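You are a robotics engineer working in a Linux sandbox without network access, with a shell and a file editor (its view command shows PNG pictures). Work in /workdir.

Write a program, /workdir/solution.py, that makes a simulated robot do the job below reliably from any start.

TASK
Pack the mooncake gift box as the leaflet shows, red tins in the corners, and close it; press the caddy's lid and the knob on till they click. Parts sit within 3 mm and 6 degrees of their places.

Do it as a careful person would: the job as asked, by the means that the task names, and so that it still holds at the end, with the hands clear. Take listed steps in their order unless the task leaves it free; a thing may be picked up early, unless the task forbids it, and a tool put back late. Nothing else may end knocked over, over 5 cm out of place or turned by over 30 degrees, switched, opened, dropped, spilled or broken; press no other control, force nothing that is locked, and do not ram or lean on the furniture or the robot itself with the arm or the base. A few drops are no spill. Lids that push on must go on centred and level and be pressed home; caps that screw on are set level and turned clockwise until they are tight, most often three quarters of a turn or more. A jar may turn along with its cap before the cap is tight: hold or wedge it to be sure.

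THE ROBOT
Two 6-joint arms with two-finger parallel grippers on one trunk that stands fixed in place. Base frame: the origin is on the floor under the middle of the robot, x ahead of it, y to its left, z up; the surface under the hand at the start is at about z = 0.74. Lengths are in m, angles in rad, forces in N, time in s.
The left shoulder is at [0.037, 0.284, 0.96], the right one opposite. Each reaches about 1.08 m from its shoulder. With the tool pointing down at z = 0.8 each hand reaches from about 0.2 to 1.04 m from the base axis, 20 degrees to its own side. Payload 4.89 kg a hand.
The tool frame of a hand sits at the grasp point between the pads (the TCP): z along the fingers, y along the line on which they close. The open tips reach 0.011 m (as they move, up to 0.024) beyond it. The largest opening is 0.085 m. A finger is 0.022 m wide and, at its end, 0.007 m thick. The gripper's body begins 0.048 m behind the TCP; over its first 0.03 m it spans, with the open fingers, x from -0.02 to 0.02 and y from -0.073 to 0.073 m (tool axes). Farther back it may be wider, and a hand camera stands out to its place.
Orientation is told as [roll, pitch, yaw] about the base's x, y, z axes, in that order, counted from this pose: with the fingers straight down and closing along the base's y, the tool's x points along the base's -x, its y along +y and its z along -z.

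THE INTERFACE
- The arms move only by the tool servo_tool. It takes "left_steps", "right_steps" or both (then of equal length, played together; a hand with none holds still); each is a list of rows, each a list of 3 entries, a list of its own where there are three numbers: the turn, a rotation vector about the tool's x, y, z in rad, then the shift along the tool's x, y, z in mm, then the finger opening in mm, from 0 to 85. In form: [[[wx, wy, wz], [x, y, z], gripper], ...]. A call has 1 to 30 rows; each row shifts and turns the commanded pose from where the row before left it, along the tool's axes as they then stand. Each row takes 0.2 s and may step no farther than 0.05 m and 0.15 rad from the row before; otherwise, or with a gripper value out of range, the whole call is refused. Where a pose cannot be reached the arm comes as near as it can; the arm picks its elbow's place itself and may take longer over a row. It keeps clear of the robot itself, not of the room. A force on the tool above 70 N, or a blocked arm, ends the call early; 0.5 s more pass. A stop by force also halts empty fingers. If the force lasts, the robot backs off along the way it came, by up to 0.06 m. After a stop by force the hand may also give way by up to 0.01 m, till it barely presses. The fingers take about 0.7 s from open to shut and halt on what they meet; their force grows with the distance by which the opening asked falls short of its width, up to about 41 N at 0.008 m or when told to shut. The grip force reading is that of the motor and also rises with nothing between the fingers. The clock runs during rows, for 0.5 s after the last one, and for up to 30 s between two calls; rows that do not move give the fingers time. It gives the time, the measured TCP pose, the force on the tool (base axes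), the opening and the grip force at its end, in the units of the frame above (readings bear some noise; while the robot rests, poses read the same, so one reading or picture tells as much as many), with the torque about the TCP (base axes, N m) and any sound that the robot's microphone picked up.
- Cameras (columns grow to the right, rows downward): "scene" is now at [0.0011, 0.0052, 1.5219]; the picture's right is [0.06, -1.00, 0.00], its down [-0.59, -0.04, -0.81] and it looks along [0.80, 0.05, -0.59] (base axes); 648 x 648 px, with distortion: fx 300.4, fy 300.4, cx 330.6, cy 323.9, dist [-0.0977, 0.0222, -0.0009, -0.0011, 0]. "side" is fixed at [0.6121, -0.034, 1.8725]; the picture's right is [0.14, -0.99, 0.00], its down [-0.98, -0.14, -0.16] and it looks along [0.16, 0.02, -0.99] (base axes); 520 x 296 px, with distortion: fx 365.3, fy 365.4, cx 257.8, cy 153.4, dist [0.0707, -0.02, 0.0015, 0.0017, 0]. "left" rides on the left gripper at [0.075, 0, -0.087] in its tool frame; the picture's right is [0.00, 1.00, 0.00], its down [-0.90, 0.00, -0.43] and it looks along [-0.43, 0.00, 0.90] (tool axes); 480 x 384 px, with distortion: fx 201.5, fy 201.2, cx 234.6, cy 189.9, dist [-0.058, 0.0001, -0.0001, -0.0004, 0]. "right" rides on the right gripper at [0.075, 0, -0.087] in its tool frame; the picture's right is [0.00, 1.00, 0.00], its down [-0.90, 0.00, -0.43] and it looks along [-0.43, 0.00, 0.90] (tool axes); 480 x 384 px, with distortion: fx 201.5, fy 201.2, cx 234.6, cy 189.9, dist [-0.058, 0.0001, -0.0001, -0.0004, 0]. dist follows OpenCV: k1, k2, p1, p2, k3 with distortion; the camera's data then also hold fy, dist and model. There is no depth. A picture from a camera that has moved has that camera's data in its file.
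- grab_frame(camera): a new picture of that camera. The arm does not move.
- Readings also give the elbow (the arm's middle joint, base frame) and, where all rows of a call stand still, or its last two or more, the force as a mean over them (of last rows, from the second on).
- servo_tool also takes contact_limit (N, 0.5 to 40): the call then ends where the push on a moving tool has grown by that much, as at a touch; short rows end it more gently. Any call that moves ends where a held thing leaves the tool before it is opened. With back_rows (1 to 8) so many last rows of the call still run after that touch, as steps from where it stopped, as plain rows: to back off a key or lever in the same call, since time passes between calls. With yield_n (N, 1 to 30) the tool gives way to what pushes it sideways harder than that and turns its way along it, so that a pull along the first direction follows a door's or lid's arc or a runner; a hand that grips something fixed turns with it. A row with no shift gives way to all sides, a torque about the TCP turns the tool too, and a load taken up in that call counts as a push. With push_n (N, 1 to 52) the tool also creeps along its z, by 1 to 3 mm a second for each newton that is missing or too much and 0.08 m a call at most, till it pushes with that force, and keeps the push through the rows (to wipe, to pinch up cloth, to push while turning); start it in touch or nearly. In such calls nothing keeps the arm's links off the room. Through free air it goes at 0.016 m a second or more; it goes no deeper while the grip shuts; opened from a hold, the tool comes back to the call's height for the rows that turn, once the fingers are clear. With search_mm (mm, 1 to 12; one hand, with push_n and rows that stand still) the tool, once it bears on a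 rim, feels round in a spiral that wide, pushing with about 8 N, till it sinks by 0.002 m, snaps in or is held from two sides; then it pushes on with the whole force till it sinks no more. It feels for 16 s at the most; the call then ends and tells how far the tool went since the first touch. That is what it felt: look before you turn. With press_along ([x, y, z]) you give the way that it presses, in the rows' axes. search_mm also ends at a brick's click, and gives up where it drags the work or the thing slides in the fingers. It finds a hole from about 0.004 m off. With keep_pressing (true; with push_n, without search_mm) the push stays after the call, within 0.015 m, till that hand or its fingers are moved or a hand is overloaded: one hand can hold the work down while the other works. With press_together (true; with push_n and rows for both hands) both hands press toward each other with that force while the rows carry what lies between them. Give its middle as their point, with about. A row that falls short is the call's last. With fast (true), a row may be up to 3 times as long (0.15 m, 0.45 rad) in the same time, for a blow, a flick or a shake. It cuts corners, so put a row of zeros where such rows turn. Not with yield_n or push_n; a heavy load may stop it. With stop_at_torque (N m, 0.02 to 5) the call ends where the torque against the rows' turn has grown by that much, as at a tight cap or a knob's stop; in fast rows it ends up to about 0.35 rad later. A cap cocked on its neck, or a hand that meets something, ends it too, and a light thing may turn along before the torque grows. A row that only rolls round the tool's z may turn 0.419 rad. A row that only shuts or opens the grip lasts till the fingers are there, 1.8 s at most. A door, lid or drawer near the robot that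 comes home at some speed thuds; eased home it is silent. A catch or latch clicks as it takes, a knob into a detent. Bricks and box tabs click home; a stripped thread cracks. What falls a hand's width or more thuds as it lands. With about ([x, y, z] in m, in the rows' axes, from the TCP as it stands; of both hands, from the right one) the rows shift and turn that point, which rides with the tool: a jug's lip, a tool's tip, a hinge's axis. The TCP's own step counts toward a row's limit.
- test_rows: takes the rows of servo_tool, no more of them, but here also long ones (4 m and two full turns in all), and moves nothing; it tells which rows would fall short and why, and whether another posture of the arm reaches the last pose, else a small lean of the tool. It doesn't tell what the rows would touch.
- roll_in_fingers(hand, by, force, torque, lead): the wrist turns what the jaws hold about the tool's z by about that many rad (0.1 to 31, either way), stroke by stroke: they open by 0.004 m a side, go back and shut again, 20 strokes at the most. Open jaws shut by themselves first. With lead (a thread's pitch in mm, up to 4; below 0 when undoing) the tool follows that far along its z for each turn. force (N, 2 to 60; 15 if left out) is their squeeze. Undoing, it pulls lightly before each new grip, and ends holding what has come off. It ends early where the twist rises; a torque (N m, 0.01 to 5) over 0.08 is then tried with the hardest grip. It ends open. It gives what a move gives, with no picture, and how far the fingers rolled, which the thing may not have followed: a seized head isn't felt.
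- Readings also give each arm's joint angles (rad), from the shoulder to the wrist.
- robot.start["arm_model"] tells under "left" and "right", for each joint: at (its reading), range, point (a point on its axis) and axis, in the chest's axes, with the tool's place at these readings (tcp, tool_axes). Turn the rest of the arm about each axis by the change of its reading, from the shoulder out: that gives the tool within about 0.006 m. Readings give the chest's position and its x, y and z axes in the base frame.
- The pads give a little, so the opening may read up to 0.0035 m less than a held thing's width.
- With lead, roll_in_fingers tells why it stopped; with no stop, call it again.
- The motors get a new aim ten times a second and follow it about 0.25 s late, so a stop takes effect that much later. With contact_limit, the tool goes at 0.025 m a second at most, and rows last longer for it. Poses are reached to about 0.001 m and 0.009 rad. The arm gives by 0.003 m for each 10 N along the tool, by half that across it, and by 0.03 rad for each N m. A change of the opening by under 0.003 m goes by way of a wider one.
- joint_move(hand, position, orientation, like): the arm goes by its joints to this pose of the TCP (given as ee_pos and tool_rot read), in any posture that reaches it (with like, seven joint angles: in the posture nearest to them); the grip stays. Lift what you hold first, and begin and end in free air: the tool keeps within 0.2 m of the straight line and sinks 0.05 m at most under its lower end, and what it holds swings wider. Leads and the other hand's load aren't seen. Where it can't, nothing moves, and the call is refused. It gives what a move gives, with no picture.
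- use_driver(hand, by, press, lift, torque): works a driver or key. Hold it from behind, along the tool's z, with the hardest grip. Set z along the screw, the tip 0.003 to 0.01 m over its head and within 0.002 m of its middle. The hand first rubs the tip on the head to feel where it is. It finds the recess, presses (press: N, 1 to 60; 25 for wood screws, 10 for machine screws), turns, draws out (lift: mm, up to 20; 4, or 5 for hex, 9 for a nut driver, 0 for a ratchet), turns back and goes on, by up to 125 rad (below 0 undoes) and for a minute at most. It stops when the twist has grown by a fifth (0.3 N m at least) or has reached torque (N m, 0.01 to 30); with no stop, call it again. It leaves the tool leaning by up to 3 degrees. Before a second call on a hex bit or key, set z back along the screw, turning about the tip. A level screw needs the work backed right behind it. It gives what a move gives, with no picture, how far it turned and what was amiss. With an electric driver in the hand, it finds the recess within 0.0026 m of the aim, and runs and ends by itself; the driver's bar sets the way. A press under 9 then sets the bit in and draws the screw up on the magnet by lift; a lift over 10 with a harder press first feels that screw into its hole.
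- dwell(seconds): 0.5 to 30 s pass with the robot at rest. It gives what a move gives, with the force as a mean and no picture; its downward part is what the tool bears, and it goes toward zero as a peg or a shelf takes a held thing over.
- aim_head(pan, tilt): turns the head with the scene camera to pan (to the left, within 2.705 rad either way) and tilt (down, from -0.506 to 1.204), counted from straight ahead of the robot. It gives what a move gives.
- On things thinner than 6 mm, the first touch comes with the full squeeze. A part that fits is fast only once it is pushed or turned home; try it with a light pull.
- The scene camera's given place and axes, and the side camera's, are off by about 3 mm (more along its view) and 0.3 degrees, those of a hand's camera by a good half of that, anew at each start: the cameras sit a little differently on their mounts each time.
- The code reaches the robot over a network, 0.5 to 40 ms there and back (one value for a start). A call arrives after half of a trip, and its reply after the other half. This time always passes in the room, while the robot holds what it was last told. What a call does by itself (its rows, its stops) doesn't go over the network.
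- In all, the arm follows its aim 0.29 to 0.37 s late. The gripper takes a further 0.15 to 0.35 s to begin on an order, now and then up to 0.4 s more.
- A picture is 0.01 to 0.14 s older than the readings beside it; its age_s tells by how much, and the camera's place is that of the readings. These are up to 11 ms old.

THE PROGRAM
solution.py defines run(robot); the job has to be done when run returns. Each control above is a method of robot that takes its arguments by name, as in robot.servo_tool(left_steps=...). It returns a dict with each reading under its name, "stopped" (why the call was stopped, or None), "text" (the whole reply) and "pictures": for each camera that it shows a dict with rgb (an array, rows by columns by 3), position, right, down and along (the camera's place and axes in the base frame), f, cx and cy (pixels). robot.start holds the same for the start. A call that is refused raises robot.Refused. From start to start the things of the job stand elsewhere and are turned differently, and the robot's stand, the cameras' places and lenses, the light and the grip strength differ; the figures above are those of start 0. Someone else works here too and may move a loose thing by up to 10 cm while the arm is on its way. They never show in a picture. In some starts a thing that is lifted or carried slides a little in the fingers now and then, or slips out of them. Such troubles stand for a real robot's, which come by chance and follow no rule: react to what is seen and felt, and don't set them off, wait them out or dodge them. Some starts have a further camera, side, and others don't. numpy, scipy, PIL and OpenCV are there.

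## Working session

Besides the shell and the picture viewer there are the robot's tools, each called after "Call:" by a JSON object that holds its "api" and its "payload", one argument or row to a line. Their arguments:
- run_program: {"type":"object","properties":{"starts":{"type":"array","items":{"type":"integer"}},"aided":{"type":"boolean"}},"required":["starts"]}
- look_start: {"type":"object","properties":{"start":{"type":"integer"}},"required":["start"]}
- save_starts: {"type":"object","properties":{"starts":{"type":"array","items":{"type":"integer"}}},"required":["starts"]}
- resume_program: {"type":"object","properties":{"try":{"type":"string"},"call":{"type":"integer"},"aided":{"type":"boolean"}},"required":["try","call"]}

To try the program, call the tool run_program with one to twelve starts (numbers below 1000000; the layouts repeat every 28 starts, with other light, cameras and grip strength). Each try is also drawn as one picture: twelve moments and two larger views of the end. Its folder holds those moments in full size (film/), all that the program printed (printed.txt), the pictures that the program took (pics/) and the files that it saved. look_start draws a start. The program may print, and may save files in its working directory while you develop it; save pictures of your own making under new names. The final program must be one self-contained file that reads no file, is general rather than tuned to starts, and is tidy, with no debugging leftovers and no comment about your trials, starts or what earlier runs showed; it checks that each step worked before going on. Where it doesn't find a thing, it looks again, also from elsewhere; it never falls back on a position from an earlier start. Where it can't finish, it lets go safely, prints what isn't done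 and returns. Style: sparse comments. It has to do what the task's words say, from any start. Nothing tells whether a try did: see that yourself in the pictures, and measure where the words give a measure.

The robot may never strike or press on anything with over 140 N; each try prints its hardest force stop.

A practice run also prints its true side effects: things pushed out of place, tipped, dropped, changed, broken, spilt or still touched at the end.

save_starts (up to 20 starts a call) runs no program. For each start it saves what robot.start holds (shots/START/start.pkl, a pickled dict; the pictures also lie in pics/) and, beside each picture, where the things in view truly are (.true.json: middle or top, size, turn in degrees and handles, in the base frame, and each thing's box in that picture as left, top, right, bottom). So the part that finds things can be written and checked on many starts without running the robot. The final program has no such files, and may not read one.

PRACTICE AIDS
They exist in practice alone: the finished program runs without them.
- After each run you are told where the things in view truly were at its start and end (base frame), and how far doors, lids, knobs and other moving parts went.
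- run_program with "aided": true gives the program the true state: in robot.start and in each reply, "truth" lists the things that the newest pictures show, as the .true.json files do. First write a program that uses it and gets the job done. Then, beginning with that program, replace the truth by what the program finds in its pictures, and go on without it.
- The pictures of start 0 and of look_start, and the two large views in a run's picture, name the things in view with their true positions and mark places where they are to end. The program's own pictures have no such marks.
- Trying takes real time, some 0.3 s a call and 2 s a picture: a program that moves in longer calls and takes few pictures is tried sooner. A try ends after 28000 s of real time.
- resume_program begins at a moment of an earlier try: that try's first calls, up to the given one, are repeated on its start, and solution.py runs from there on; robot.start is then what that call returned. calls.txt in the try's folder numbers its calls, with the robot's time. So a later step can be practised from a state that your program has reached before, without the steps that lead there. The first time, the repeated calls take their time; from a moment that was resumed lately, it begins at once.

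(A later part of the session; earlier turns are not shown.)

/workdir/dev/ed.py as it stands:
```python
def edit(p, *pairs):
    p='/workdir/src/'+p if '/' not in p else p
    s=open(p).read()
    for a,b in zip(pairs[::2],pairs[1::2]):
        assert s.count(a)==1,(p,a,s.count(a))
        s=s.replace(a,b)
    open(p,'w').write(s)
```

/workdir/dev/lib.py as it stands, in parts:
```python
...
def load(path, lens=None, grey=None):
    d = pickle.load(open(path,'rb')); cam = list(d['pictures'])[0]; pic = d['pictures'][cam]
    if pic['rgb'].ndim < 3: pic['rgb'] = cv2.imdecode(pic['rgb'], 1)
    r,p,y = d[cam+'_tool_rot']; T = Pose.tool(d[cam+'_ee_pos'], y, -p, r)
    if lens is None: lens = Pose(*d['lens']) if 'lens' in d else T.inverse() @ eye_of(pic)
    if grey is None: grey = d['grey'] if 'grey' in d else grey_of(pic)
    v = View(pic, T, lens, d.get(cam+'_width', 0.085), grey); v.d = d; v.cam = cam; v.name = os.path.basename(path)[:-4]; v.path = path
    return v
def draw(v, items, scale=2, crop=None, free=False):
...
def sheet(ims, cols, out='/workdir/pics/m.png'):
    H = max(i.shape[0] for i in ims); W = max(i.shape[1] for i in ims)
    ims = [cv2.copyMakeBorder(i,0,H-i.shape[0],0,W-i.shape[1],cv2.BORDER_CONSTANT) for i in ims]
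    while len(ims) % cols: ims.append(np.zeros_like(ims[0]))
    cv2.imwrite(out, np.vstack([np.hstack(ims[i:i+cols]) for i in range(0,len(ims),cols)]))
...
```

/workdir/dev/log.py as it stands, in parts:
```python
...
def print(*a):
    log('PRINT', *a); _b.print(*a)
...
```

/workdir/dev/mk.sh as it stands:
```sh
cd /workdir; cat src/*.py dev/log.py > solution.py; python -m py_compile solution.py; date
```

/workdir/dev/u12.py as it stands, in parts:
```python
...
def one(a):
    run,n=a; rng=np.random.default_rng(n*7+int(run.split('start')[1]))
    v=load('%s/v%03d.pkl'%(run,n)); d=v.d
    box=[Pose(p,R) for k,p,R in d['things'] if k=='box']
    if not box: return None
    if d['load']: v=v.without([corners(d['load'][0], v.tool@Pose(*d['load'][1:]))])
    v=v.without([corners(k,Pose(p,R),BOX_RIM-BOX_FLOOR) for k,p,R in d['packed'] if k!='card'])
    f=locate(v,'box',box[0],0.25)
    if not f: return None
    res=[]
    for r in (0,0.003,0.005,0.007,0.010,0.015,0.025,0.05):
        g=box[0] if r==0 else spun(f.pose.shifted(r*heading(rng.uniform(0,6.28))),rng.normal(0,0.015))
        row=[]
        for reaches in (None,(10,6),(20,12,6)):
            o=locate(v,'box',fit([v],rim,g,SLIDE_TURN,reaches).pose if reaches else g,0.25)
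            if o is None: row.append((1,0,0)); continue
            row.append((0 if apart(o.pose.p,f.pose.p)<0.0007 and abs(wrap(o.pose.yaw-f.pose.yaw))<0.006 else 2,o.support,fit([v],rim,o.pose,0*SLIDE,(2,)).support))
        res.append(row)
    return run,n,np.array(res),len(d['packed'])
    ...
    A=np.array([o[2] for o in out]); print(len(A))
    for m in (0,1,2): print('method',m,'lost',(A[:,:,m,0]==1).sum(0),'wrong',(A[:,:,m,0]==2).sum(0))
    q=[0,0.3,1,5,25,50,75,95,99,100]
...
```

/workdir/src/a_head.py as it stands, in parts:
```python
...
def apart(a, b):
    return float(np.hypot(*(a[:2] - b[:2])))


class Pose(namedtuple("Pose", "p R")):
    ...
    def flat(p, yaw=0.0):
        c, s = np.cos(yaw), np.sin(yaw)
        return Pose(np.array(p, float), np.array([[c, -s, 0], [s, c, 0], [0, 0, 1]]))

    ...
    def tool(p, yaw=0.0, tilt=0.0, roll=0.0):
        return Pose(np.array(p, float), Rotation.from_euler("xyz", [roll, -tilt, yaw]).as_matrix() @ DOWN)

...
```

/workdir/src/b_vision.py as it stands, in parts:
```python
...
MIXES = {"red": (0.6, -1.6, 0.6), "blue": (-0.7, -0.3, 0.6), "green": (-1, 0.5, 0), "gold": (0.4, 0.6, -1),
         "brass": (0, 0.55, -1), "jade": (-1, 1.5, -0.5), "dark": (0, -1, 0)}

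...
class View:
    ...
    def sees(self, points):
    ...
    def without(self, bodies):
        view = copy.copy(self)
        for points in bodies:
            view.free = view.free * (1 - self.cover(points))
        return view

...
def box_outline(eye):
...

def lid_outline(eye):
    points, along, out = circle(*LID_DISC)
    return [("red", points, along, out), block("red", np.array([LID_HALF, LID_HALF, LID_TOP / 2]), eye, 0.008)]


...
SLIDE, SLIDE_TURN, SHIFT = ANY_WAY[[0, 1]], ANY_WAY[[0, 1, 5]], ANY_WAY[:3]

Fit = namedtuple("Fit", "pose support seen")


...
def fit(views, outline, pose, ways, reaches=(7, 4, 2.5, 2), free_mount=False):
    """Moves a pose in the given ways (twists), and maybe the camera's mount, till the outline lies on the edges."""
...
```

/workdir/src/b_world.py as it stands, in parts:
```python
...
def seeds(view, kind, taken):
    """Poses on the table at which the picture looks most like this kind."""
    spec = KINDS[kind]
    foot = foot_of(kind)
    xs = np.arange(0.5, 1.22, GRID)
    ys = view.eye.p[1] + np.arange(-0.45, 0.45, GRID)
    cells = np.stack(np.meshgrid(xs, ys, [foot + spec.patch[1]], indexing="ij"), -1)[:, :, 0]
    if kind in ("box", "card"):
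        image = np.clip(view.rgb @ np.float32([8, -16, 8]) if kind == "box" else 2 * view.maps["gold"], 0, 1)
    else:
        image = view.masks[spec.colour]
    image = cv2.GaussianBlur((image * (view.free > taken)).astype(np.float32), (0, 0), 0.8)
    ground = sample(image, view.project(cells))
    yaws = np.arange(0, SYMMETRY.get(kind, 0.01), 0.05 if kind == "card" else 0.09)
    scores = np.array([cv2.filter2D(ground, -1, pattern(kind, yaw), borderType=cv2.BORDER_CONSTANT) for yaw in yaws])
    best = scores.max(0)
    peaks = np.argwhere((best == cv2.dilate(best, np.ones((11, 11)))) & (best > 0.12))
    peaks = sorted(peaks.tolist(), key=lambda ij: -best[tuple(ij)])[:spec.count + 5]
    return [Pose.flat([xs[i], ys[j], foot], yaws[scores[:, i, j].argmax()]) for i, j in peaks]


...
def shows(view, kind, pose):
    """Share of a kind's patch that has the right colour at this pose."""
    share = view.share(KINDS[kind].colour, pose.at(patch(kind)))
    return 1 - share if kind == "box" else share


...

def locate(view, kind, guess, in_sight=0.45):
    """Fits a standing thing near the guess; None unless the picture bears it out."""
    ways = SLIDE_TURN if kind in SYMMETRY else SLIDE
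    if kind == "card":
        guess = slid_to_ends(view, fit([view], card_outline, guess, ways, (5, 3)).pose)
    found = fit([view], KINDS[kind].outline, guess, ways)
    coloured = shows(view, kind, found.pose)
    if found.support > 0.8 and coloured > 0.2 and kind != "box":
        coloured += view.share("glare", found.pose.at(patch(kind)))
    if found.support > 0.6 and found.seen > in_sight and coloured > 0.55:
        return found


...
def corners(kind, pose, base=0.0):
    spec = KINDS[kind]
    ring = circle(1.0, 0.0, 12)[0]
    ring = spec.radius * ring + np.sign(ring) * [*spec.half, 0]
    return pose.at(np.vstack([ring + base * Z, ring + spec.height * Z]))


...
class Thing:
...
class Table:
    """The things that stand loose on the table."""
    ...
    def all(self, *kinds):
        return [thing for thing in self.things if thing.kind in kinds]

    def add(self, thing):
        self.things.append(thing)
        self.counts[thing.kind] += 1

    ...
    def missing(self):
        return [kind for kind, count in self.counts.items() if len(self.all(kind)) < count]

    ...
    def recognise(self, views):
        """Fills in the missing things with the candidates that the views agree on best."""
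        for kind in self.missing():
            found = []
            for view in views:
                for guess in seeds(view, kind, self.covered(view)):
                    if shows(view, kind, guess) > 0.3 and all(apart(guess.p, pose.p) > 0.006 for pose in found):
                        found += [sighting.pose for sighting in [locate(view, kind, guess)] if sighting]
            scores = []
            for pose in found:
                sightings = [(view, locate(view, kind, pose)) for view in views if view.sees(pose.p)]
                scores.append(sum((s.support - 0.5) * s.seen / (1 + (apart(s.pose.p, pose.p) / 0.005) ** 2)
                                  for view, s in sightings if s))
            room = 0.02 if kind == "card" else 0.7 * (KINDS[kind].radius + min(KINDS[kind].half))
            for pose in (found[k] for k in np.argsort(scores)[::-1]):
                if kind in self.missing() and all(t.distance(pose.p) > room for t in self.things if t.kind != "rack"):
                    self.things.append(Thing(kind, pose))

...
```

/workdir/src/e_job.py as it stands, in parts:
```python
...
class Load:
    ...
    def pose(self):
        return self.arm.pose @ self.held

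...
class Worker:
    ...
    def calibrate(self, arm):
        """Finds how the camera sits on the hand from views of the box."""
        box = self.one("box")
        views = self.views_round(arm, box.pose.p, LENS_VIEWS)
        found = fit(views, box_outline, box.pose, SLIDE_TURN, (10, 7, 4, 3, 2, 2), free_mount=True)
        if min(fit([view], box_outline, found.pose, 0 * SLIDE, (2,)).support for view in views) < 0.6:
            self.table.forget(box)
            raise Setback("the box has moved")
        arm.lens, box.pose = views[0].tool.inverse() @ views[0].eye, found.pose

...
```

```bash
cd /workdir && python - <<'E'
exec(open('/workdir/dev/ed.py').read())
edit('b_vision.py',
'''"jade": (-1, 1.5, -0.5), "dark": (0, -1, 0)}''','''"jade": (-1, 1.5, -0.5), "crimson": (1, -2, 1), "dark": (0, -1, 0)}''',
'''def lid_outline(eye):
''','''def wall_outline(eye):
    """The box's red wall alone: less sharp than its whole outline, but no other edge nearby looks like it."""
    return [("crimson", *box_outline(eye)[0][1:])]


def lid_outline(eye):
''',
'''Fit = namedtuple("Fit", "pose support seen")
''','''
class Fit(namedtuple("Fit", "pose support seen")):
    @property
    def merit(self):
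        return (self.support - 0.5) * self.seen
''')
edit('b_world.py',
'''np.clip(view.rgb @ np.float32([8, -16, 8]) if kind''','''np.clip(8 * view.maps["crimson"] if kind''',
'''def locate(view, kind, guess, in_sight=0.45):
''','''def slid_to_walls(view, found):
    """Slides a box that matches only in part along its sides, to where all its walls match best."""
    slides = [0 * X] + [step * axis for axis in (X, Y) for step in (-0.05, -0.025, 0.025, 0.05)]
    rough = [fit([view], wall_outline, found.pose @ Pose.flat(slide), SLIDE_TURN, (20, 12, 6)) for slide in slides]
    return max([found] + [fit([view], box_outline, start.pose, SLIDE_TURN) for start in rough], key=lambda f: f.merit)


def locate(view, kind, guess, in_sight=0.45):
''',
'''    coloured = shows(view, kind, found.pose)
''','''    if kind == "box" and 0.45 < found.support < 0.97:
        found = slid_to_walls(view, found)
    coloured = shows(view, kind, found.pose)
''',
'''                sightings = [(view, locate(view, kind, pose)) for view in views if view.sees(pose.p)]
                scores.append(sum((s.support - 0.5) * s.seen / (1 + (apart(s.pose.p, pose.p) / 0.005) ** 2)
                                  for view, s in sightings if s))
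''','''                sightings = [locate(view, kind, pose) for view in views if view.sees(pose.p)]
                scores.append(sum(s.merit / (1 + (apart(s.pose.p, pose.p) / 0.005) ** 2) for s in sightings if s))
''')
edit('e_job.py',
'''        found = fit(views, box_outline, box.pose, SLIDE_TURN, (10, 7, 4, 3, 2, 2), free_mount=True)
''','''        rough = fit(views, wall_outline, box.pose, SLIDE_TURN, (16, 10, 6), free_mount=True)
        found = fit(views, box_outline, rough.pose, SLIDE_TURN, (4, 3, 2, 2), free_mount=True)
''')
E
awk 'length>120{print FILENAME": "FNR}' src/*.py; sed -n '/^ANY_WAY/,/^def measure/p' src/b_vision.py
sed -i 's/for reaches in (None,(10,6),(20,12,6))/for reaches in (None,)/; s/for m in (0,1,2)/for m in (0,)/; s/0.025,0.05):/0.025,0.05,0.08):/' dev/u12.py
cat >> dev/u12.py <<'E'
    for o in out:
        if (o[2][:,0,0]==2).any(): print(o[0],o[1],o[3],o[2][:,0,0],o[2][:,0,1].round(2))
E
time timeout 570 python dev/u12.py | head -50
```

```text
ANY_WAY = np.eye(6)
SLIDE, SLIDE_TURN, SHIFT = ANY_WAY[[0, 1]], ANY_WAY[[0, 1, 5]], ANY_WAY[:3]


class Fit(namedtuple("Fit", "pose support seen")):
    @property
    def merit(self):
        return (self.support - 0.5) * self.seen


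def measure(view, outline, pose, reach):
643
method 0 lost [  0   0   2  28  98 300 463 594 606] wrong [ 0  0  1  4  2  2  1  2 15]
right [0.75 0.76 0.84 0.93 0.99 1.   1.   1.   1.   1.  ] wrong [0.61 0.61 0.61 0.61 0.68 0.74 0.78 0.91 0.97 0.98]
right [0.12 0.12 0.22 0.35 0.61 0.79 0.94 1.   1.   1.  ] wrong [0.26 0.26 0.28 0.33 0.46 0.53 0.69 0.71 0.78 0.8 ]
/workdir/runs/046_start312 35 3 [[0.0, 0.88, 0.12]]
/workdir/runs/038_start253 39 2 [[0.0, 0.92, 0.12]]
/workdir/runs/046_start452 51 5 [[0.0, 0.99, 0.12]]
/workdir/runs/034_start149 30 2 [[0.0, 0.96, 0.13]]
/workdir/runs/046_start452 63 8 [[0.0, 1.0, 0.18]]
/workdir/runs/038_start253 58 3 [[0.0, 0.9, 0.18]]
/workdir/runs/049_start16 53 5 [0. 0. 0. 1. 0. 1. 1. 1. 2.] [0.98 0.98 0.98 0.   0.98 0.   0.   0.   0.76]
/workdir/runs/049_start16 103 13 [0. 0. 0. 0. 0. 1. 1. 1. 2.] [1.   1.   1.   1.   1.   0.   0.   0.   0.66]
/workdir/runs/038_start262 76 3 [0. 0. 0. 0. 0. 0. 1. 1. 2.] [1.   1.   1.   1.   1.   1.   0.   0.   0.83]
/workdir/runs/038_start252 56 2 [0. 0. 2. 2. 1. 2. 2. 1. 1.] [0.9  0.9  0.73 0.73 0.   0.73 0.73 0.   0.  ]
/workdir/runs/037_start225 56 3 [0. 0. 0. 0. 0. 1. 1. 1. 2.] [1.   1.   1.   1.   1.   0.   0.   0.   0.76]
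/workdir/runs/036_start201 64 3 [0. 0. 0. 0. 0. 0. 1. 1. 2.] [0.99 0.99 0.99 0.99 0.99 0.99 0.   0.   0.77]
/workdir/runs/035_start177 24 0 [0. 0. 0. 0. 0. 1. 1. 1. 2.] [1.   1.   1.   1.   1.   0.   0.   0.   0.74]
/workdir/runs/035_start177 86 9 [0. 0. 0. 0. 0. 1. 1. 1. 2.] [1.   1.   1.   1.   1.   0.   0.   0.   0.61]
/workdir/runs/034_start144 84 8 [0. 0. 0. 2. 0. 1. 1. 1. 1.] [0.92 0.92 0.92 0.82 0.92 0.   0.   0.   0.  ]
/workdir/runs/034_start142 88 11 [0. 0. 0. 0. 0. 0. 1. 1. 2.] [1.  1.  1.  1.  1.  1.  0.  0.  0.7]
/workdir/runs/033_start96 37 3 [0. 0. 0. 2. 2. 1. 0. 1. 1.] [0.95 0.95 0.95 0.75 0.74 0.   0.95 0.   0.  ]
/workdir/runs/033_start96 66 10 [0. 0. 0. 0. 0. 1. 1. 1. 2.] [0.99 0.99 0.99 0.99 0.99 0.   0.   0.   0.61]
/workdir/runs/033_start121 48 5 [0. 0. 0. 1. 1. 2. 1. 1. 1.] [1.   1.   1.   0.   0.   0.98 0.   0.   0.  ]
/workdir/runs/033_start117 41 4 [0. 0. 0. 0. 0. 0. 1. 1. 2.] [0.98 0.99 0.98 0.98 0.98 0.98 0.   0.   0.65]
/workdir/runs/033_start116 82 13 [0. 0. 0. 0. 0. 0. 1. 0. 2.] [1.   1.   1.   1.   1.   1.   0.   1.   0.62]
/workdir/runs/033_start112 57 8 [0. 0. 0. 0. 0. 1. 1. 2. 1.] [0.96 0.96 0.96 0.96 0.96 0.   0.   0.86 0.  ]
/workdir/runs/032_start95 29 1 [0. 0. 0. 0. 0. 1. 0. 1. 2.] [1.   1.   1.   1.   1.   0.   1.   0.   0.75]
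/workdir/runs/032_start92 66 9 [0. 0. 0. 1. 1. 0. 1. 2. 1.] [0.98 0.98 0.98 0.   0.   0.98 0.   0.78 0.  ]
/workdir/runs/032_start91 49 6 [0. 0. 0. 0. 1. 1. 1. 1. 2.] [0.97 0.97 0.97 0.97 0.   0.   0.   0.   0.79]
/workdir/runs/032_start89 63 9 [0. 0. 0. 0. 2. 1. 1. 1. 1.] [0.84 0.84 0.84 0.84 0.75 0.   0.   0.   0.  ]
/workdir/runs/032_start88 61 7 [0. 0. 0. 0. 0. 0. 1. 1. 2.] [1.   1.   1.   1.   1.   1.   0.   0.   0.62]
/workdir/runs/032_start87 79 9 [0. 0. 0. 2. 0. 1. 1. 1. 1.] [0.93 0.93 0.93 0.93 0.93 0.   0.   0.   0.  ]
/workdir/runs/032_start87 84 10 [0. 0. 0. 0. 1. 0. 1. 0. 2.] [1.   1.   1.   1.   0.   1.   0.   1.   0.65]
real	2m3.167s
user	3m56.912s
sys	0m2.281s
```

```bash
cd /workdir && cat > dev/u13.py <<'E'
exec(open('/workdir/dev/lib.py').read())
import time
from multiprocessing import Pool
def one(run):
    vs=[load('%s/v%03d.pkl'%(run,k)) for k in range(1,15)]
    t=time.time(); T=Table(); T.recognise(vs[:8]); t=time.time()-t
    old=vs[8].d['things']; box=T.all('box')[0].pose
    diff=max(min([apart(p,x.pose.p) for x in T.all(k)]+[9]) for k,p,R in old)
    rough = fit(vs[8:], wall_outline, box, SLIDE_TURN, (16, 10, 6), free_mount=True)
    f = fit(vs[8:], box_outline, rough.pose, SLIDE_TURN, (4, 3, 2, 2), free_mount=True)
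    return run.split('/')[-1],T.missing(),round(diff*1000,1),round(t,1),round(f.support,2),round(min(fit([v], box_outline, f.pose, 0 * SLIDE, (2,)).support for v in vs[8:]),2)
if __name__=='__main__':
    for run,ns in (('036_start198',(41,42,43,44)),('038_start254',(33,34,35,43,44)),('035_start174',(38,39))):
        for n in ns:
            v=load('/workdir/runs/%s/v%03d.pkl'%(run,n)); d=v.d
            if d['load']: v=v.without([corners(d['load'][0], v.tool@Pose(*d['load'][1:]))])
            T=Table(); T.things=[Thing(k,Pose(p,R)) for k,p,R in d['things'] if k!='box']; T.counts={'box':1}
            T.recognise([v]); print(run,n,v.tool.p.round(2),[(t.pose.p.round(4),round(t.pose.yaw,2),locate(v,'box',t.pose)[1:]) for t in T.all('box')])
    seen=set(); jobs=[]
    for r in sorted(glob.glob('/workdir/runs/0[345]*'),reverse=True):
        s=r.split('start')[1]
        if s not in seen and os.path.exists(r+'/v020.pkl'): seen.add(s); jobs+=[r]
    with Pool(2) as p: out=list(p.imap(one,jobs))
    print(len(out),'time',np.percentile([o[3] for o in out],[50,100]))
    for o in out:
        if o[1] or o[2]>2 or o[5]<0.75 or 'start73' in o[0]: print(o)
E
time timeout 575 python dev/u13.py
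```

```text
036_start198 41 [0.91 0.14 0.89] [(array([0.8583, 0.1609, 0.74  ]), 1.16, (1.0, np.float64(0.875)))]
036_start198 42 [0.85 0.16 0.85] [(array([0.8584, 0.1607, 0.74  ]), 1.16, (1.0, np.float64(0.5590062111801242)))]
036_start198 43 [0.88 0.22 0.89] [(array([0.8584, 0.1611, 0.74  ]), 1.16, (0.9805825242718447, np.float64(0.639751552795031)))]
036_start198 44 [0.87 0.15 0.85] [(array([0.8583, 0.1608, 0.74  ]), 1.16, (1.0, np.float64(0.7065217391304348)))]
038_start254 33 [0.91 0.14 0.89] [(array([0.8936, 0.1489, 0.74  ]), 1.21, (1.0, np.float64(0.8043478260869565)))]
038_start254 34 [ 0.83 -0.06  0.95] [(array([0.8932, 0.1489, 0.74  ]), 1.21, (0.9027777777777778, np.float64(0.782608695652174)))]
038_start254 35 [ 0.83 -0.06  0.9 ] []
038_start254 43 [0.95 0.19 0.89] [(array([0.8938, 0.1485, 0.74  ]), 1.21, (0.9666666666666667, np.float64(0.8152173913043478)))]
038_start254 44 [0.91 0.14 0.85] [(array([0.8938, 0.1486, 0.74  ]), 1.21, (0.9925925925925926, np.float64(0.7336956521739131)))]
035_start174 38 [0.87 0.17 0.89] [(array([0.8507, 0.101 , 0.74  ]), 0.03, (0.9565217391304348, np.float64(0.875)))]
035_start174 39 [0.87 0.1  0.85] [(array([0.851 , 0.1015, 0.74  ]), 0.03, (1.0, np.float64(0.717391304347826)))]
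104 time [ 9.5 16. ]
('053_start73', [], 0.0, 10.7, 0.94, 0.84)
('050_start44', ['blue'], 0.0, 8.4, 0.81, 0.0)
('049_start19', [], 4.5, 8.7, 0.98, 0.95)
('049_start16', ['blue'], 0.0, 8.8, 0.98, 0.0)
('046_start485', [], 0.0, 8.4, 0.88, 0.0)
('046_start284', [], 0.0, 13.0, 0.91, 0.69)
('038_start259', [], 3.6, 6.7, 0.98, 0.92)
('037_start233', [], 0.0, 8.1, 0.9, 0.0)
('037_start229', [], 2.4, 11.0, 0.99, 0.95)
('036_start205', [], 0.0, 8.8, 0.89, 0.0)
('035_start175', [], 2.4, 7.2, 0.91, 0.81)
('034_start145', [], 2.1, 10.7, 0.99, 0.97)
('033_start113', [], 2.8, 7.4, 0.97, 0.88)
('033_start112', [], 4.9, 10.3, 0.99, 0.92)
('032_start92', [], 2.8, 8.6, 0.98, 0.92)
real	9m10.147s
user	17m28.607s
sys	0m7.037s
```

```bash
cd /workdir && sh dev/mk.sh && python -c "import ast;ast.parse(open('solution.py').read())"; for r in 046_start485 037_start233 036_start205; do grep -c "survey to" runs/$r/log.txt; head -2 runs/$r/log.txt | cut -c1-30; done; ls runs | sed 's/.*start//' | sort -n | uniq | tr '\n' ' '; ls shots | sort -n | tail -1
```

```text
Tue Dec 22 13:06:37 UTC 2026
3
  27.1 survey to v008 [('lid',
  81.0 survey to v016 [('lid',
3
   0.0 PLAN {'divider 3': [0.4
  26.5 survey to v008 [('lid',
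3
   0.0 PLAN {'divider 1': [0.2
  26.1 survey to v008 [('lid',
0 1 2 3 4 5 6 7 8 9 10 14 15 16 17 18 19 20 21 22 23 24 25 26 27 28 29 30 31 32 33 34 35 36 37 38 39 40 41 44 47 56 57 58 59 60 61 70 71 72 73 74 75 76 77 78 80 82 83 84 85 86 87 88 89 90 91 92 93 94 95 96 97 112 113 114 115 116 117 118 119 120 121 140 141 142 144 145 146 147 149 150 168 169 170 172 173 174 175 177 178 196 197 198 200 201 202 203 205 206 224 225 226 228 229 230 231 233 252 253 254 256 257 258 259 261 262 280 281 282 284 285 286 287 289 312 365 396 425 429 452 482 485 511 514 538 538
```

Call:
{"api": "run_program", "payload": {
  "starts": [73,1008,1009,1010,1011,1012,1013,1014,1029,1031,1033,1025]
}}

```text
start 73: the program ran to its end; ended at 740 s after 436 calls; force stops 0; side effects: none; picture: runs/054_start73/film.png
truly, at the start (base frame, m): mooncake box base middle [0.871, 0.08, 0.758], turned -39.0 degrees; slotted card divider middle [0.649, -0.197, 0.759], turned -95.0 degrees; slotted card divider middle [0.685, -0.2, 0.759], turned -95.0 degrees; slotted card divider middle [0.72, -0.203, 0.759], turned -95.0 degrees; slotted card divider middle [0.756, -0.206, 0.759], turned -95.0 degrees; lotus mooncake tin middle [0.945, -0.191, 0.762], turned 42.0 degrees; lotus mooncake tin middle [1.063, -0.275, 0.762], turned 107.0 degrees; lotus mooncake tin middle [0.841, -0.327, 0.762], turned -109.0 degrees; lotus mooncake tin middle [0.73, -0.366, 0.762], turned 20.0 degrees; bean mooncake tin middle [0.899, -0.41, 0.762], turned 128.0 degrees; bean mooncake tin middle [0.843, -0.209, 0.762], turned -158.0 degrees; bean mooncake tin middle [0.949, -0.104, 0.762], turned -84.0 degrees; bean mooncake tin middle [0.956, -0.285, 0.762], turned -104.0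 degrees; tea caddy middle [0.659, 0.159, 0.76], turned 162.0 degrees; mooncake box lid middle [0.889, 0.367, 0.771], turned -175.0 degrees; tea caddy lid middle [0.722, 0.33, 0.746], turned -158.0 degrees
truly, at the end (base frame, m): mooncake box base middle [0.869, 0.078, 0.758], turned -39.0 degrees; slotted card divider middle [0.887, 0.101, 0.761], turned -39.0 degrees; slotted card divider middle [0.85, 0.056, 0.761], turned -39.0 degrees; slotted card divider middle [0.891, 0.06, 0.761], turned 51.0 degrees; slotted card divider middle [0.846, 0.096, 0.761], turned -129.0 degrees; lotus mooncake tin middle [0.859, 0.158, 0.769], turned 63.0 degrees; lotus mooncake tin middle [0.948, 0.086, 0.769], turned 128.0 degrees; lotus mooncake tin middle [0.788, 0.07, 0.769], turned -74.0 degrees; lotus mooncake tin middle [0.876, -0.002, 0.769], turned 42.0 degrees; bean mooncake tin middle [0.832, 0.034, 0.769], turned 120.0 degrees; bean mooncake tin middle [0.904, 0.123, 0.769], turned -139.0 degrees; bean mooncake tin middle [0.912, 0.043, 0.769], turned -78.0 degrees; bean mooncake tin middle [0.825, 0.114, 0.769], turned -80.0 degrees; tea caddy middle [0.868, 0.079, 0.767], turned -162.0 degrees; mooncake box lid middle [0.867, 0.078, 0.775], turned 141.0 degrees; tea caddy lid middle [0.868, 0.079, 0.785], turned -137.0 degrees
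The box is packed and closed.

start 1008: the program ran to its end; ended at 784 s after 449 calls; force stops 0; side effects: none; picture: runs/054_start1008/film.png
truly, at the start (base frame, m): 
truly, at the end (base frame, m): mooncake box base middle [0.871, 0.136, 0.758], turned 94.0 degrees; slotted card divider middle [0.869, 0.165, 0.761], turned 4.0 degrees; slotted card divider middle [0.873, 0.107, 0.761], turned 4.0 degrees; slotted card divider middle [0.9, 0.137, 0.761], turned -86.0 degrees; slotted card divider middle [0.842, 0.133, 0.761], turned -86.0 degrees; lotus mooncake tin middle [0.923, 0.197, 0.769], turned -89.0 degrees; lotus mooncake tin middle [0.817, 0.075, 0.769], turned 17.0 degrees; lotus mooncake tin middle [0.809, 0.189, 0.769], turned 124.0 degrees; lotus mooncake tin middle [0.93, 0.083, 0.769], turned -161.0 degrees; bean mooncake tin middle [0.927, 0.14, 0.769], turned -102.0 degrees; bean mooncake tin middle [0.813, 0.132, 0.769], turned -126.0 degrees; bean mooncake tin middle [0.867, 0.193, 0.769], turned 85.0 degrees; bean mooncake tin middle [0.874, 0.078, 0.769], turned -66.0 degrees; tea caddy middle [0.87, 0.136, 0.767], turned -143.0 degrees; mooncake box lid middle [0.871, 0.136, 0.775], turned 4.0 degrees; tea caddy lid middle [0.87, 0.136, 0.785], turned 116.0 degrees
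The box is packed and closed.

start 1009: the program ran to its end; ended at 754 s after 445 calls; force stops 0; side effects: none; picture: runs/054_start1009/film.png
truly, at the start (base frame, m): 
truly, at the end (base frame, m): mooncake box base middle [0.828, 0.05, 0.758], turned -90.0 degrees; slotted card divider middle [0.828, 0.079, 0.761], turned 0.0 degrees; slotted card divider middle [0.828, 0.021, 0.761], turned -180.0 degrees; slotted card divider middle [0.857, 0.05, 0.761], turned -90.0 degrees; slotted card divider middle [0.799, 0.05, 0.761], turned -90.0 degrees; lotus mooncake tin middle [0.771, -0.007, 0.769], turned -106.0 degrees; lotus mooncake tin middle [0.77, 0.107, 0.769], turned -58.0 degrees; lotus mooncake tin middle [0.885, -0.006, 0.769], turned -165.0 degrees; lotus mooncake tin middle [0.884, 0.107, 0.769], turned -33.0 degrees; bean mooncake tin middle [0.884, 0.051, 0.769], turned -177.0 degrees; bean mooncake tin middle [0.828, 0.107, 0.769], turned 111.0 degrees; bean mooncake tin middle [0.771, 0.049, 0.769], turned -74.0 degrees; bean mooncake tin middle [0.828, -0.007, 0.769], turned -63.0 degrees; tea caddy middle [0.828, 0.05, 0.767], turned 65.0 degrees; mooncake box lid middle [0.828, 0.05, 0.775], turned -90.0 degrees; tea caddy lid middle [0.828, 0.05, 0.785], turned 36.0 degrees
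Setback: the fingers missed the red tin.
Setback: the red tin has moved.
Setback: the red tin had to be brought within reach first.
The box is packed and closed.

start 1010: the program ran to its end; ended at 758 s after 424 calls; force stops 0; side effects: none; picture: runs/054_start1010/film.png
truly, at the start (base frame, m): 
truly, at the end (base frame, m): mooncake box base middle [0.884, 0.089, 0.758], turned -21.0 degrees; slotted card divider middle [0.894, 0.116, 0.761], turned -21.0 degrees; slotted card divider middle [0.874, 0.062, 0.761], turned -21.0 degrees; slotted card divider middle [0.911, 0.078, 0.761], turned -111.0 degrees; slotted card divider middle [0.857, 0.099, 0.761], turned -111.0 degrees; lotus mooncake tin middle [0.957, 0.122, 0.769], turned 60.0 degrees; lotus mooncake tin middle [0.85, 0.162, 0.769], turned 109.0 degrees; lotus mooncake tin middle [0.918, 0.015, 0.769], turned 69.0 degrees; lotus mooncake tin middle [0.81, 0.056, 0.769], turned -132.0 degrees; bean mooncake tin middle [0.937, 0.068, 0.769], turned -169.0 degrees; bean mooncake tin middle [0.83, 0.11, 0.769], turned -54.0 degrees; bean mooncake tin middle [0.863, 0.036, 0.769], turned -17.0 degrees; bean mooncake tin middle [0.903, 0.141, 0.769], turned -84.0 degrees; tea caddy middle [0.884, 0.089, 0.767], turned -74.0 degrees; mooncake box lid middle [0.884, 0.088, 0.775], turned -21.0 degrees; tea caddy lid middle [0.884, 0.089, 0.785], turned -110.0 degrees
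The box is packed and closed.

start 1011: the program ran to its end; ended at 739 s after 427 calls; force stops 0; side effects: none; picture: runs/054_start1011/film.png
truly, at the start (base frame, m): mooncake box base middle [0.88, 0.181, 0.758], turned 180.0 degrees; slotted card divider middle [0.653, -0.148, 0.759], turned -91.0 degrees; slotted card divider middle [0.689, -0.148, 0.759], turned -91.0 degrees; slotted card divider middle [0.725, -0.149, 0.759], turned -91.0 degrees; slotted card divider middle [0.761, -0.149, 0.759], turned -91.0 degrees; lotus mooncake tin middle [0.917, -0.029, 0.762], turned -127.0 degrees; lotus mooncake tin middle [0.87, -0.362, 0.762], turned 47.0 degrees; lotus mooncake tin middle [0.857, -0.119, 0.762], turned -22.0 degrees; lotus mooncake tin middle [0.94, -0.145, 0.762], turned 12.0 degrees; bean mooncake tin middle [0.676, 0.052, 0.762], turned -29.0 degrees; bean mooncake tin middle [0.771, -0.299, 0.762], turned -132.0 degrees; bean mooncake tin middle [0.997, -0.241, 0.762], turned 114.0 degrees; bean mooncake tin middle [0.975, -0.335, 0.762], turned -139.0 degrees; tea caddy middle [0.814, -0.009, 0.76], turned -108.0 degrees; mooncake box lid middle [0.886, 0.485, 0.771], turned 150.0 degrees; tea caddy lid middle [0.694, 0.287, 0.746], turned -65.0 degrees
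truly, at the end (base frame, m): mooncake box base middle [0.88, 0.185, 0.758], turned -180.0 degrees; slotted card divider middle [0.88, 0.214, 0.761], turned 0.0 degrees; slotted card divider middle [0.88, 0.156, 0.761], turned 0.0 degrees; slotted card divider middle [0.909, 0.185, 0.761], turned -90.0 degrees; slotted card divider middle [0.851, 0.185, 0.761], turned -90.0 degrees; lotus mooncake tin middle [0.937, 0.128, 0.769], turned -114.0 degrees; lotus mooncake tin middle [0.822, 0.128, 0.769], turned 75.0 degrees; lotus mooncake tin middle [0.937, 0.242, 0.769], turned -6.0 degrees; lotus mooncake tin middle [0.822, 0.242, 0.769], turned 36.0 degrees; bean mooncake tin middle [0.937, 0.185, 0.769], turned -59.0 degrees; bean mooncake tin middle [0.88, 0.242, 0.769], turned -98.0 degrees; bean mooncake tin middle [0.879, 0.127, 0.769], turned 129.0 degrees; bean mooncake tin middle [0.823, 0.185, 0.769], turned -76.0 degrees; tea caddy middle [0.88, 0.185, 0.767], turned -123.0 degrees; mooncake box lid middle [0.88, 0.186, 0.775], turned 90.0 degrees; tea caddy lid middle [0.88, 0.185, 0.785], turned -115.0 degrees
Setback: the fingers missed the caddy's lid.
Setback: the caddy's lid has moved.
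The box is packed and closed.

start 1012: the program ran to its end; ended at 814 s after 461 calls; force stops 0; side effects: none; picture: runs/054_start1012/film.png
truly, at the start (base frame, m): 
truly, at the end (base frame, m): mooncake box base middle [0.896, -0.062, 0.758], turned -16.0 degrees; slotted card divider middle [0.905, -0.034, 0.761], turned 164.0 degrees; slotted card divider middle [0.888, -0.09, 0.761], turned 164.0 degrees; slotted card divider middle [0.924, -0.07, 0.761], turned -106.0 degrees; slotted card divider middle [0.869, -0.054, 0.761], turned 74.0 degrees; lotus mooncake tin middle [0.934, -0.134, 0.769], turned -93.0 degrees; lotus mooncake tin middle [0.825, -0.102, 0.769], turned -179.0 degrees; lotus mooncake tin middle [0.857, 0.009, 0.769], turned 44.0 degrees; lotus mooncake tin middle [0.967, -0.024, 0.769], turned 110.0 degrees; bean mooncake tin middle [0.912, -0.008, 0.769], turned -157.0 degrees; bean mooncake tin middle [0.841, -0.046, 0.769], turned 116.0 degrees; bean mooncake tin middle [0.951, -0.078, 0.769], turned -106.0 degrees; bean mooncake tin middle [0.88, -0.117, 0.769], turned 105.0 degrees; tea caddy middle [0.896, -0.062, 0.767], turned 170.0 degrees; mooncake box lid middle [0.897, -0.061, 0.775], turned -106.0 degrees; tea caddy lid middle [0.896, -0.062, 0.785], turned 126.0 degrees
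Setback: the divider slipped out of the fingers.
The box is packed and closed.

start 1013: the program ran to its end; ended at 713 s after 410 calls; force stops 0; side effects: none; picture: runs/054_start1013/film.png
truly, at the start (base frame, m): 
truly, at the end (base frame, m): mooncake box base middle [0.869, 0.149, 0.758], turned 6.0 degrees; slotted card divider middle [0.866, 0.178, 0.761], turned 6.0 degrees; slotted card divider middle [0.872, 0.12, 0.761], turned 6.0 degrees; slotted card divider middle [0.898, 0.152, 0.761], turned -84.0 degrees; slotted card divider middle [0.84, 0.146, 0.761], turned -84.0 degrees; lotus mooncake tin middle [0.931, 0.1, 0.769], turned 72.0 degrees; lotus mooncake tin middle [0.919, 0.212, 0.769], turned 126.0 degrees; lotus mooncake tin middle [0.805, 0.2, 0.769], turned 172.0 degrees; lotus mooncake tin middle [0.819, 0.087, 0.769], turned 132.0 degrees; bean mooncake tin middle [0.926, 0.156, 0.769], turned 6.0 degrees; bean mooncake tin middle [0.812, 0.144, 0.769], turned 154.0 degrees; bean mooncake tin middle [0.862, 0.205, 0.769], turned 26.0 degrees; bean mooncake tin middle [0.874, 0.092, 0.769], turned -47.0 degrees; tea caddy middle [0.868, 0.15, 0.767], turned 9.0 degrees; mooncake box lid middle [0.868, 0.149, 0.775], turned 6.0 degrees; tea caddy lid middle [0.868, 0.15, 0.785], turned -119.0 degrees
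The box is packed and closed.

start 1014: the program ran to its end; ended at 741 s after 426 calls; force stops 0; side effects: none; picture: runs/054_start1014/film.png
truly, at the start (base frame, m): 
truly, at the end (base frame, m): mooncake box base middle [0.852, 0.109, 0.758], turned -87.0 degrees; slotted card divider middle [0.851, 0.137, 0.761], turned 3.0 degrees; slotted card divider middle [0.854, 0.08, 0.761], turned 3.0 degrees; slotted card divider middle [0.881, 0.11, 0.761], turned -87.0 degrees; slotted card divider middle [0.823, 0.106, 0.761], turned -87.0 degrees; lotus mooncake tin middle [0.799, 0.049, 0.769], turned 113.0 degrees; lotus mooncake tin middle [0.792, 0.163, 0.769], turned -48.0 degrees; lotus mooncake tin middle [0.906, 0.168, 0.769], turned 58.0 degrees; lotus mooncake tin middle [0.911, 0.054, 0.769], turned -86.0 degrees; bean mooncake tin middle [0.856, 0.051, 0.769], turned 25.0 degrees; bean mooncake tin middle [0.795, 0.105, 0.769], turned -40.0 degrees; bean mooncake tin middle [0.909, 0.113, 0.769], turned 78.0 degrees; bean mooncake tin middle [0.849, 0.166, 0.769], turned -157.0 degrees; tea caddy middle [0.852, 0.109, 0.767], turned -47.0 degrees; mooncake box lid middle [0.851, 0.109, 0.775], turned 93.0 degrees; tea caddy lid middle [0.852, 0.109, 0.785], turned 35.0 degrees
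The box is packed and closed.

start 1029: the program ran to its end; ended at 801 s after 458 calls; force stops 0; side effects: none; picture: runs/054_start1029/film.png
truly, at the start (base frame, m): 
truly, at the end (base frame, m): mooncake box base middle [0.868, -0.069, 0.758], turned 5.0 degrees; slotted card divider middle [0.866, -0.039, 0.761], turned -175.0 degrees; slotted card divider middle [0.87, -0.097, 0.761], turned -176.0 degrees; slotted card divider middle [0.897, -0.066, 0.761], turned -86.0 degrees; slotted card divider middle [0.84, -0.07, 0.761], turned -85.0 degrees; lotus mooncake tin middle [0.815, -0.129, 0.769], turned -68.0 degrees; lotus mooncake tin middle [0.92, -0.007, 0.769], turned 11.0 degrees; lotus mooncake tin middle [0.929, -0.12, 0.769], turned 6.0 degrees; lotus mooncake tin middle [0.807, -0.016, 0.769], turned 66.0 degrees; bean mooncake tin middle [0.925, -0.064, 0.769], turned 57.0 degrees; bean mooncake tin middle [0.872, -0.126, 0.769], turned -8.0 degrees; bean mooncake tin middle [0.863, -0.011, 0.769], turned 108.0 degrees; bean mooncake tin middle [0.811, -0.073, 0.769], turned 2.0 degrees; tea caddy middle [0.868, -0.07, 0.767], turned -17.0 degrees; mooncake box lid middle [0.868, -0.068, 0.775], turned -85.0 degrees; tea caddy lid middle [0.868, -0.07, 0.785], turned 142.0 degrees
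Setback: the fingers missed the red tin.
Setback: the fingers missed the red tin.
Setback: the red tin had to be brought within reach first.
Setback: the fingers missed the blue tin.
Setback: the blue tin has moved.
The box is packed and closed.

start 1031: the program ran to its end; ended at 857 s after 486 calls; force stops 0; side effects: none; picture: runs/054_start1031/film.png
truly, at the start (base frame, m): 
truly, at the end (base frame, m): mooncake box base middle [0.827, 0.048, 0.758], turned -90.0 degrees; slotted card divider middle [0.827, 0.077, 0.761], turned 0.0 degrees; slotted card divider middle [0.827, 0.019, 0.761], turned 180.0 degrees; slotted card divider middle [0.856, 0.047, 0.761], turned -90.0 degrees; slotted card divider middle [0.798, 0.048, 0.761], turned -90.0 degrees; lotus mooncake tin middle [0.884, 0.105, 0.769], turned -132.0 degrees; lotus mooncake tin middle [0.769, -0.01, 0.769], turned 161.0 degrees; lotus mooncake tin middle [0.885, -0.009, 0.769], turned 12.0 degrees; lotus mooncake tin middle [0.77, 0.105, 0.769], turned 3.0 degrees; bean mooncake tin middle [0.77, 0.048, 0.769], turned 53.0 degrees; bean mooncake tin middle [0.827, 0.105, 0.769], turned -177.0 degrees; bean mooncake tin middle [0.827, -0.009, 0.769], turned -60.0 degrees; bean mooncake tin middle [0.883, 0.048, 0.769], turned -33.0 degrees; tea caddy middle [0.828, 0.047, 0.767], turned 127.0 degrees; mooncake box lid middle [0.826, 0.048, 0.775], turned -90.0 degrees; tea caddy lid middle [0.828, 0.047, 0.785], turned -177.0 degrees
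Setback: the divider slipped out of the fingers.
The box is packed and closed.

start 1033: the program ran to its end; ended at 728 s after 424 calls; force stops 0; side effects: none; picture: runs/054_start1033/film.png
truly, at the start (base frame, m): 
truly, at the end (base frame, m): mooncake box base middle [0.849, 0.164, 0.758], turned -88.0 degrees; slotted card divider middle [0.848, 0.193, 0.761], turned 2.0 degrees; slotted card divider middle [0.85, 0.135, 0.761], turned 2.0 degrees; slotted card divider middle [0.877, 0.165, 0.761], turned -88.0 degrees; slotted card divider middle [0.82, 0.163, 0.761], turned -88.0 degrees; lotus mooncake tin middle [0.908, 0.11, 0.769], turned 177.0 degrees; lotus mooncake tin middle [0.79, 0.219, 0.769], turned -129.0 degrees; lotus mooncake tin middle [0.903, 0.223, 0.769], turned -36.0 degrees; lotus mooncake tin middle [0.794, 0.105, 0.769], turned -53.0 degrees; bean mooncake tin middle [0.79, 0.163, 0.769], turned -36.0 degrees; bean mooncake tin middle [0.851, 0.109, 0.769], turned 13.0 degrees; bean mooncake tin middle [0.847, 0.221, 0.769], turned 130.0 degrees; bean mooncake tin middle [0.905, 0.166, 0.769], turned -139.0 degrees; tea caddy middle [0.849, 0.164, 0.767], turned 38.0 degrees; mooncake box lid middle [0.848, 0.164, 0.775], turned 92.0 degrees; tea caddy lid middle [0.849, 0.164, 0.785], turned 20.0 degrees
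The box is packed and closed.

start 1025: the program ran to its end; ended at 968 s after 572 calls; force stops 0; side effects: none; picture: runs/054_start1025/film.png
truly, at the start (base frame, m): mooncake box base middle [0.871, 0.08, 0.758], turned -39.0 degrees; slotted card divider middle [0.649, -0.197, 0.759], turned -95.0 degrees; slotted card divider middle [0.684, -0.2, 0.759], turned -95.0 degrees; slotted card divider middle [0.72, -0.203, 0.759], turned -95.0 degrees; slotted card divider middle [0.756, -0.206, 0.759], turned -95.0 degrees; lotus mooncake tin middle [0.945, -0.192, 0.762], turned 42.0 degrees; lotus mooncake tin middle [1.063, -0.275, 0.762], turned 107.0 degrees; lotus mooncake tin middle [0.841, -0.327, 0.762], turned -109.0 degrees; lotus mooncake tin middle [0.729, -0.367, 0.762], turned 20.0 degrees; bean mooncake tin middle [0.899, -0.411, 0.762], turned 128.0 degrees; bean mooncake tin middle [0.843, -0.209, 0.762], turned -158.0 degrees; bean mooncake tin middle [0.949, -0.105, 0.762], turned -84.0 degrees; bean mooncake tin middle [0.956, -0.285, 0.762], turned -104.0 degrees; tea caddy middle [0.659, 0.159, 0.76], turned 162.0 degrees; mooncake box lid middle [0.889, 0.367, 0.771], turned -175.0 degrees; tea caddy lid middle [0.722, 0.33, 0.746], turned -158.0 degrees
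truly, at the end (base frame, m): mooncake box base middle [0.866, 0.083, 0.758], turned -39.0 degrees; slotted card divider middle [0.885, 0.105, 0.761], turned -39.0 degrees; slotted card divider middle [0.848, 0.061, 0.761], turned -39.0 degrees; slotted card divider middle [0.889, 0.065, 0.761], turned 51.0 degrees; slotted card divider middle [0.844, 0.101, 0.761], turned -129.0 degrees; lotus mooncake tin middle [0.858, 0.162, 0.769], turned 62.0 degrees; lotus mooncake tin middle [0.948, 0.09, 0.769], turned 128.0 degrees; lotus mooncake tin middle [0.786, 0.075, 0.769], turned -74.0 degrees; lotus mooncake tin middle [0.874, 0.003, 0.769], turned 48.0 degrees; bean mooncake tin middle [0.831, 0.038, 0.769], turned 120.0 degrees; bean mooncake tin middle [0.903, 0.127, 0.769], turned -140.0 degrees; bean mooncake tin middle [0.91, 0.047, 0.769], turned -63.0 degrees; bean mooncake tin middle [0.822, 0.118, 0.769], turned -81.0 degrees; tea caddy middle [0.866, 0.083, 0.767], turned -163.0 degrees; mooncake box lid middle [0.866, 0.084, 0.775], turned 50.0 degrees; tea caddy lid middle [0.866, 0.083, 0.785], turned -138.0 degrees
Setback: the divider slipped out of the fingers.
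Setback: the red tin slipped out of the fingers.
Setback: the red tin has moved.
Setback: the box lid slipped out of the fingers.
The box is packed and closed.
```

```bash
cd /workdir && python dev/sum.py 054 | grep "==\|final" | paste - - ; grep -n -B4 -A1 "missed the red" runs/054_start1029/log.txt | cut -c1-170 | head -24; grep -A8 "missed the red" runs/054_start1029/log.txt | tail -7 | cut -c1-170
```

```text
== 054_start1008	   final [0.8, 1.5, 1.1, 0.7, 1.0, 0.3, 1.2, 0.9, 1.2]
== 054_start1009	   final [0.7, 0.2, 0.8, 0.4, 0.9, 0.3, 0.7, 0.9, 0.6]
== 054_start1010	   final [0.5, 1.2, 0.6, 0.5, 0.6, 0.8, 0.3, 0.7, 0.1]
== 054_start1011	   final [0.5, 0.5, 0.7, 1.1, 0.8, 0.5, 1.4, 0.6, 0.4]
== 054_start1012	   final [0.3, 0.9, 0.8, 1.3, 0.9, 0.7, 0.2, 0.8, 0.9]
== 054_start1013	   final [0.4, 0.5, 1.4, 0.2, 1.0, 0.6, 1.2, 0.7, 0.9]
== 054_start1014	   final [0.7, 1.8, 0.4, 0.9, 1.5, 0.4, 0.7, 0.3, 0.2]
== 054_start1025	   final [1.1, 0.7, 1.1, 0.6, 0.5, 0.6, 0.6, 1.1, 1.2, 1.4, 0.6, 1.0, 0.7, 0.6, 0.6, 0.6, 1.1, 1.2]
== 054_start1029	   final [1.1, 0.7, 0.4, 0.7, 0.4, 0.4, 0.7, 0.6, 1.3]
== 054_start1031	   final [0.3, 0.7, 0.9, 1.2, 0.8, 0.2, 0.3, 0.4, 1.0]
== 054_start1033	   final [0.6, 0.3, 0.7, 0.4, 1.0, 0.3, 1.0, 1.7, 0.4]
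== 054_start73	   final [1.1, 0.8, 1.0, 0.4, 1.0, 0.7, 0.9, 0.4, 0.8]
104- 393.6   DO relocate
105- 393.6  pick red right tilt 0.7 cost 1.04 grip [-7.0, 0.0, 46.2] 49.6
106- 398.6    see v051 red [1113.7, -400.6] d [-0.5, 1.9] dyaw 0.0 
107- 403.0    feel 4 asked -109.1 went [0.0, -1.5, -49.9] True F [0.0, 0.4, 0.1] T [-0.06, 0.0, -0.01]
108: 404.5 PRINT Setback: the fingers missed the red tin.
109- 404.5 STEP pack ['red tin 4']
110- 404.5   DO relocate
111- 404.5  pick red right tilt 0.8 cost 1.28 grip [-8.7, 0.0, 45.5] 49.6
112- 407.7    see v052 red [1113.6, -400.6] d [-0.1, 0.0] dyaw 0.0 
113- 411.7    feel 4 asked -108.3 went [0.6, -1.0, -34.8] True F [0.9, -0.2, 1.5] T [-0.06, -0.01, 0.05]
114: 413.0 PRINT Setback: the fingers missed the red tin.
115- 413.0 STEP pack ['red tin 4']
 413.0   DO relocate
 413.0  pick red right tilt -0.9 cost 1.76 grip [19.4, 0.0, 44.7] 49.6
 419.3    see v053 red [1114.2, -400.4] d [0.6, 0.2] dyaw 0.0 
 425.8    feel 4 asked -108.3 went [-1.2, 0.7, -109.0] False F [-1.1, -0.9, -1.3] T [0.0, -0.02, -0.02]
 430.8    grip 41.6 -> 49.1 27.1
 434.2    inhand v054 red d [0.5, -0.2, -0.5] rot [0.0, 0.0, 0.0] sup 1.00 seen 0.79 w 49.1
 451.0    feel 4 asked -58.0 went [-1.0, 0.3, -49.9] True F [0.0, -0.4, 1.5] T [0.08, 0.06, 0.03]
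```

```bash
cd /workdir && python - <<'E'
exec(open('/workdir/dev/lib.py').read())
vs=[load('/workdir/runs/054_start1029/v%03d.pkl'%n) for n in (51,52,53)]
for v in vs: print(v.tool.p,v.tool.angles,v.d['right_joint angles'],v.d['right_elbow'])
print([(k,p.round(3).tolist()) for k,p,R in vs[0].d['things'] if p[1]<-0.2])
sheet([draw(v,[],scale=1) for v in vs],3,'/workdir/pics/far21.png')
E
```

```text
[ 1.1036 -0.4024  0.8941] [-0.005  0.698  0.002] [-0.131, 1.325, 0.0, 0.37, 2.389, 1.489, -0.098] [0.4729, -0.4663, 1.0637]
[ 1.1021 -0.4049  0.8961] [0.527 0.799 0.002] [-0.23, 1.36, 0.0, 0.323, 2.323, 1.054, -0.585] [0.4653, -0.5095, 1.0493]
[ 1.0957 -0.3903  0.8955] [ 2.623 -0.904  0.   ] [-0.012, 1.374, 0.0, 0.384, 2.594, 1.962, -2.81] [0.4781, -0.4175, 1.0427]
[('red', [1.114, -0.403, 0.74]), ('blue', [1.012, -0.303, 0.74]), ('blue', [0.941, -0.52, 0.74]), ('blue', [0.781, -0.495, 0.74]), ('rack', [0.736, -0.33, 0.745])]
```

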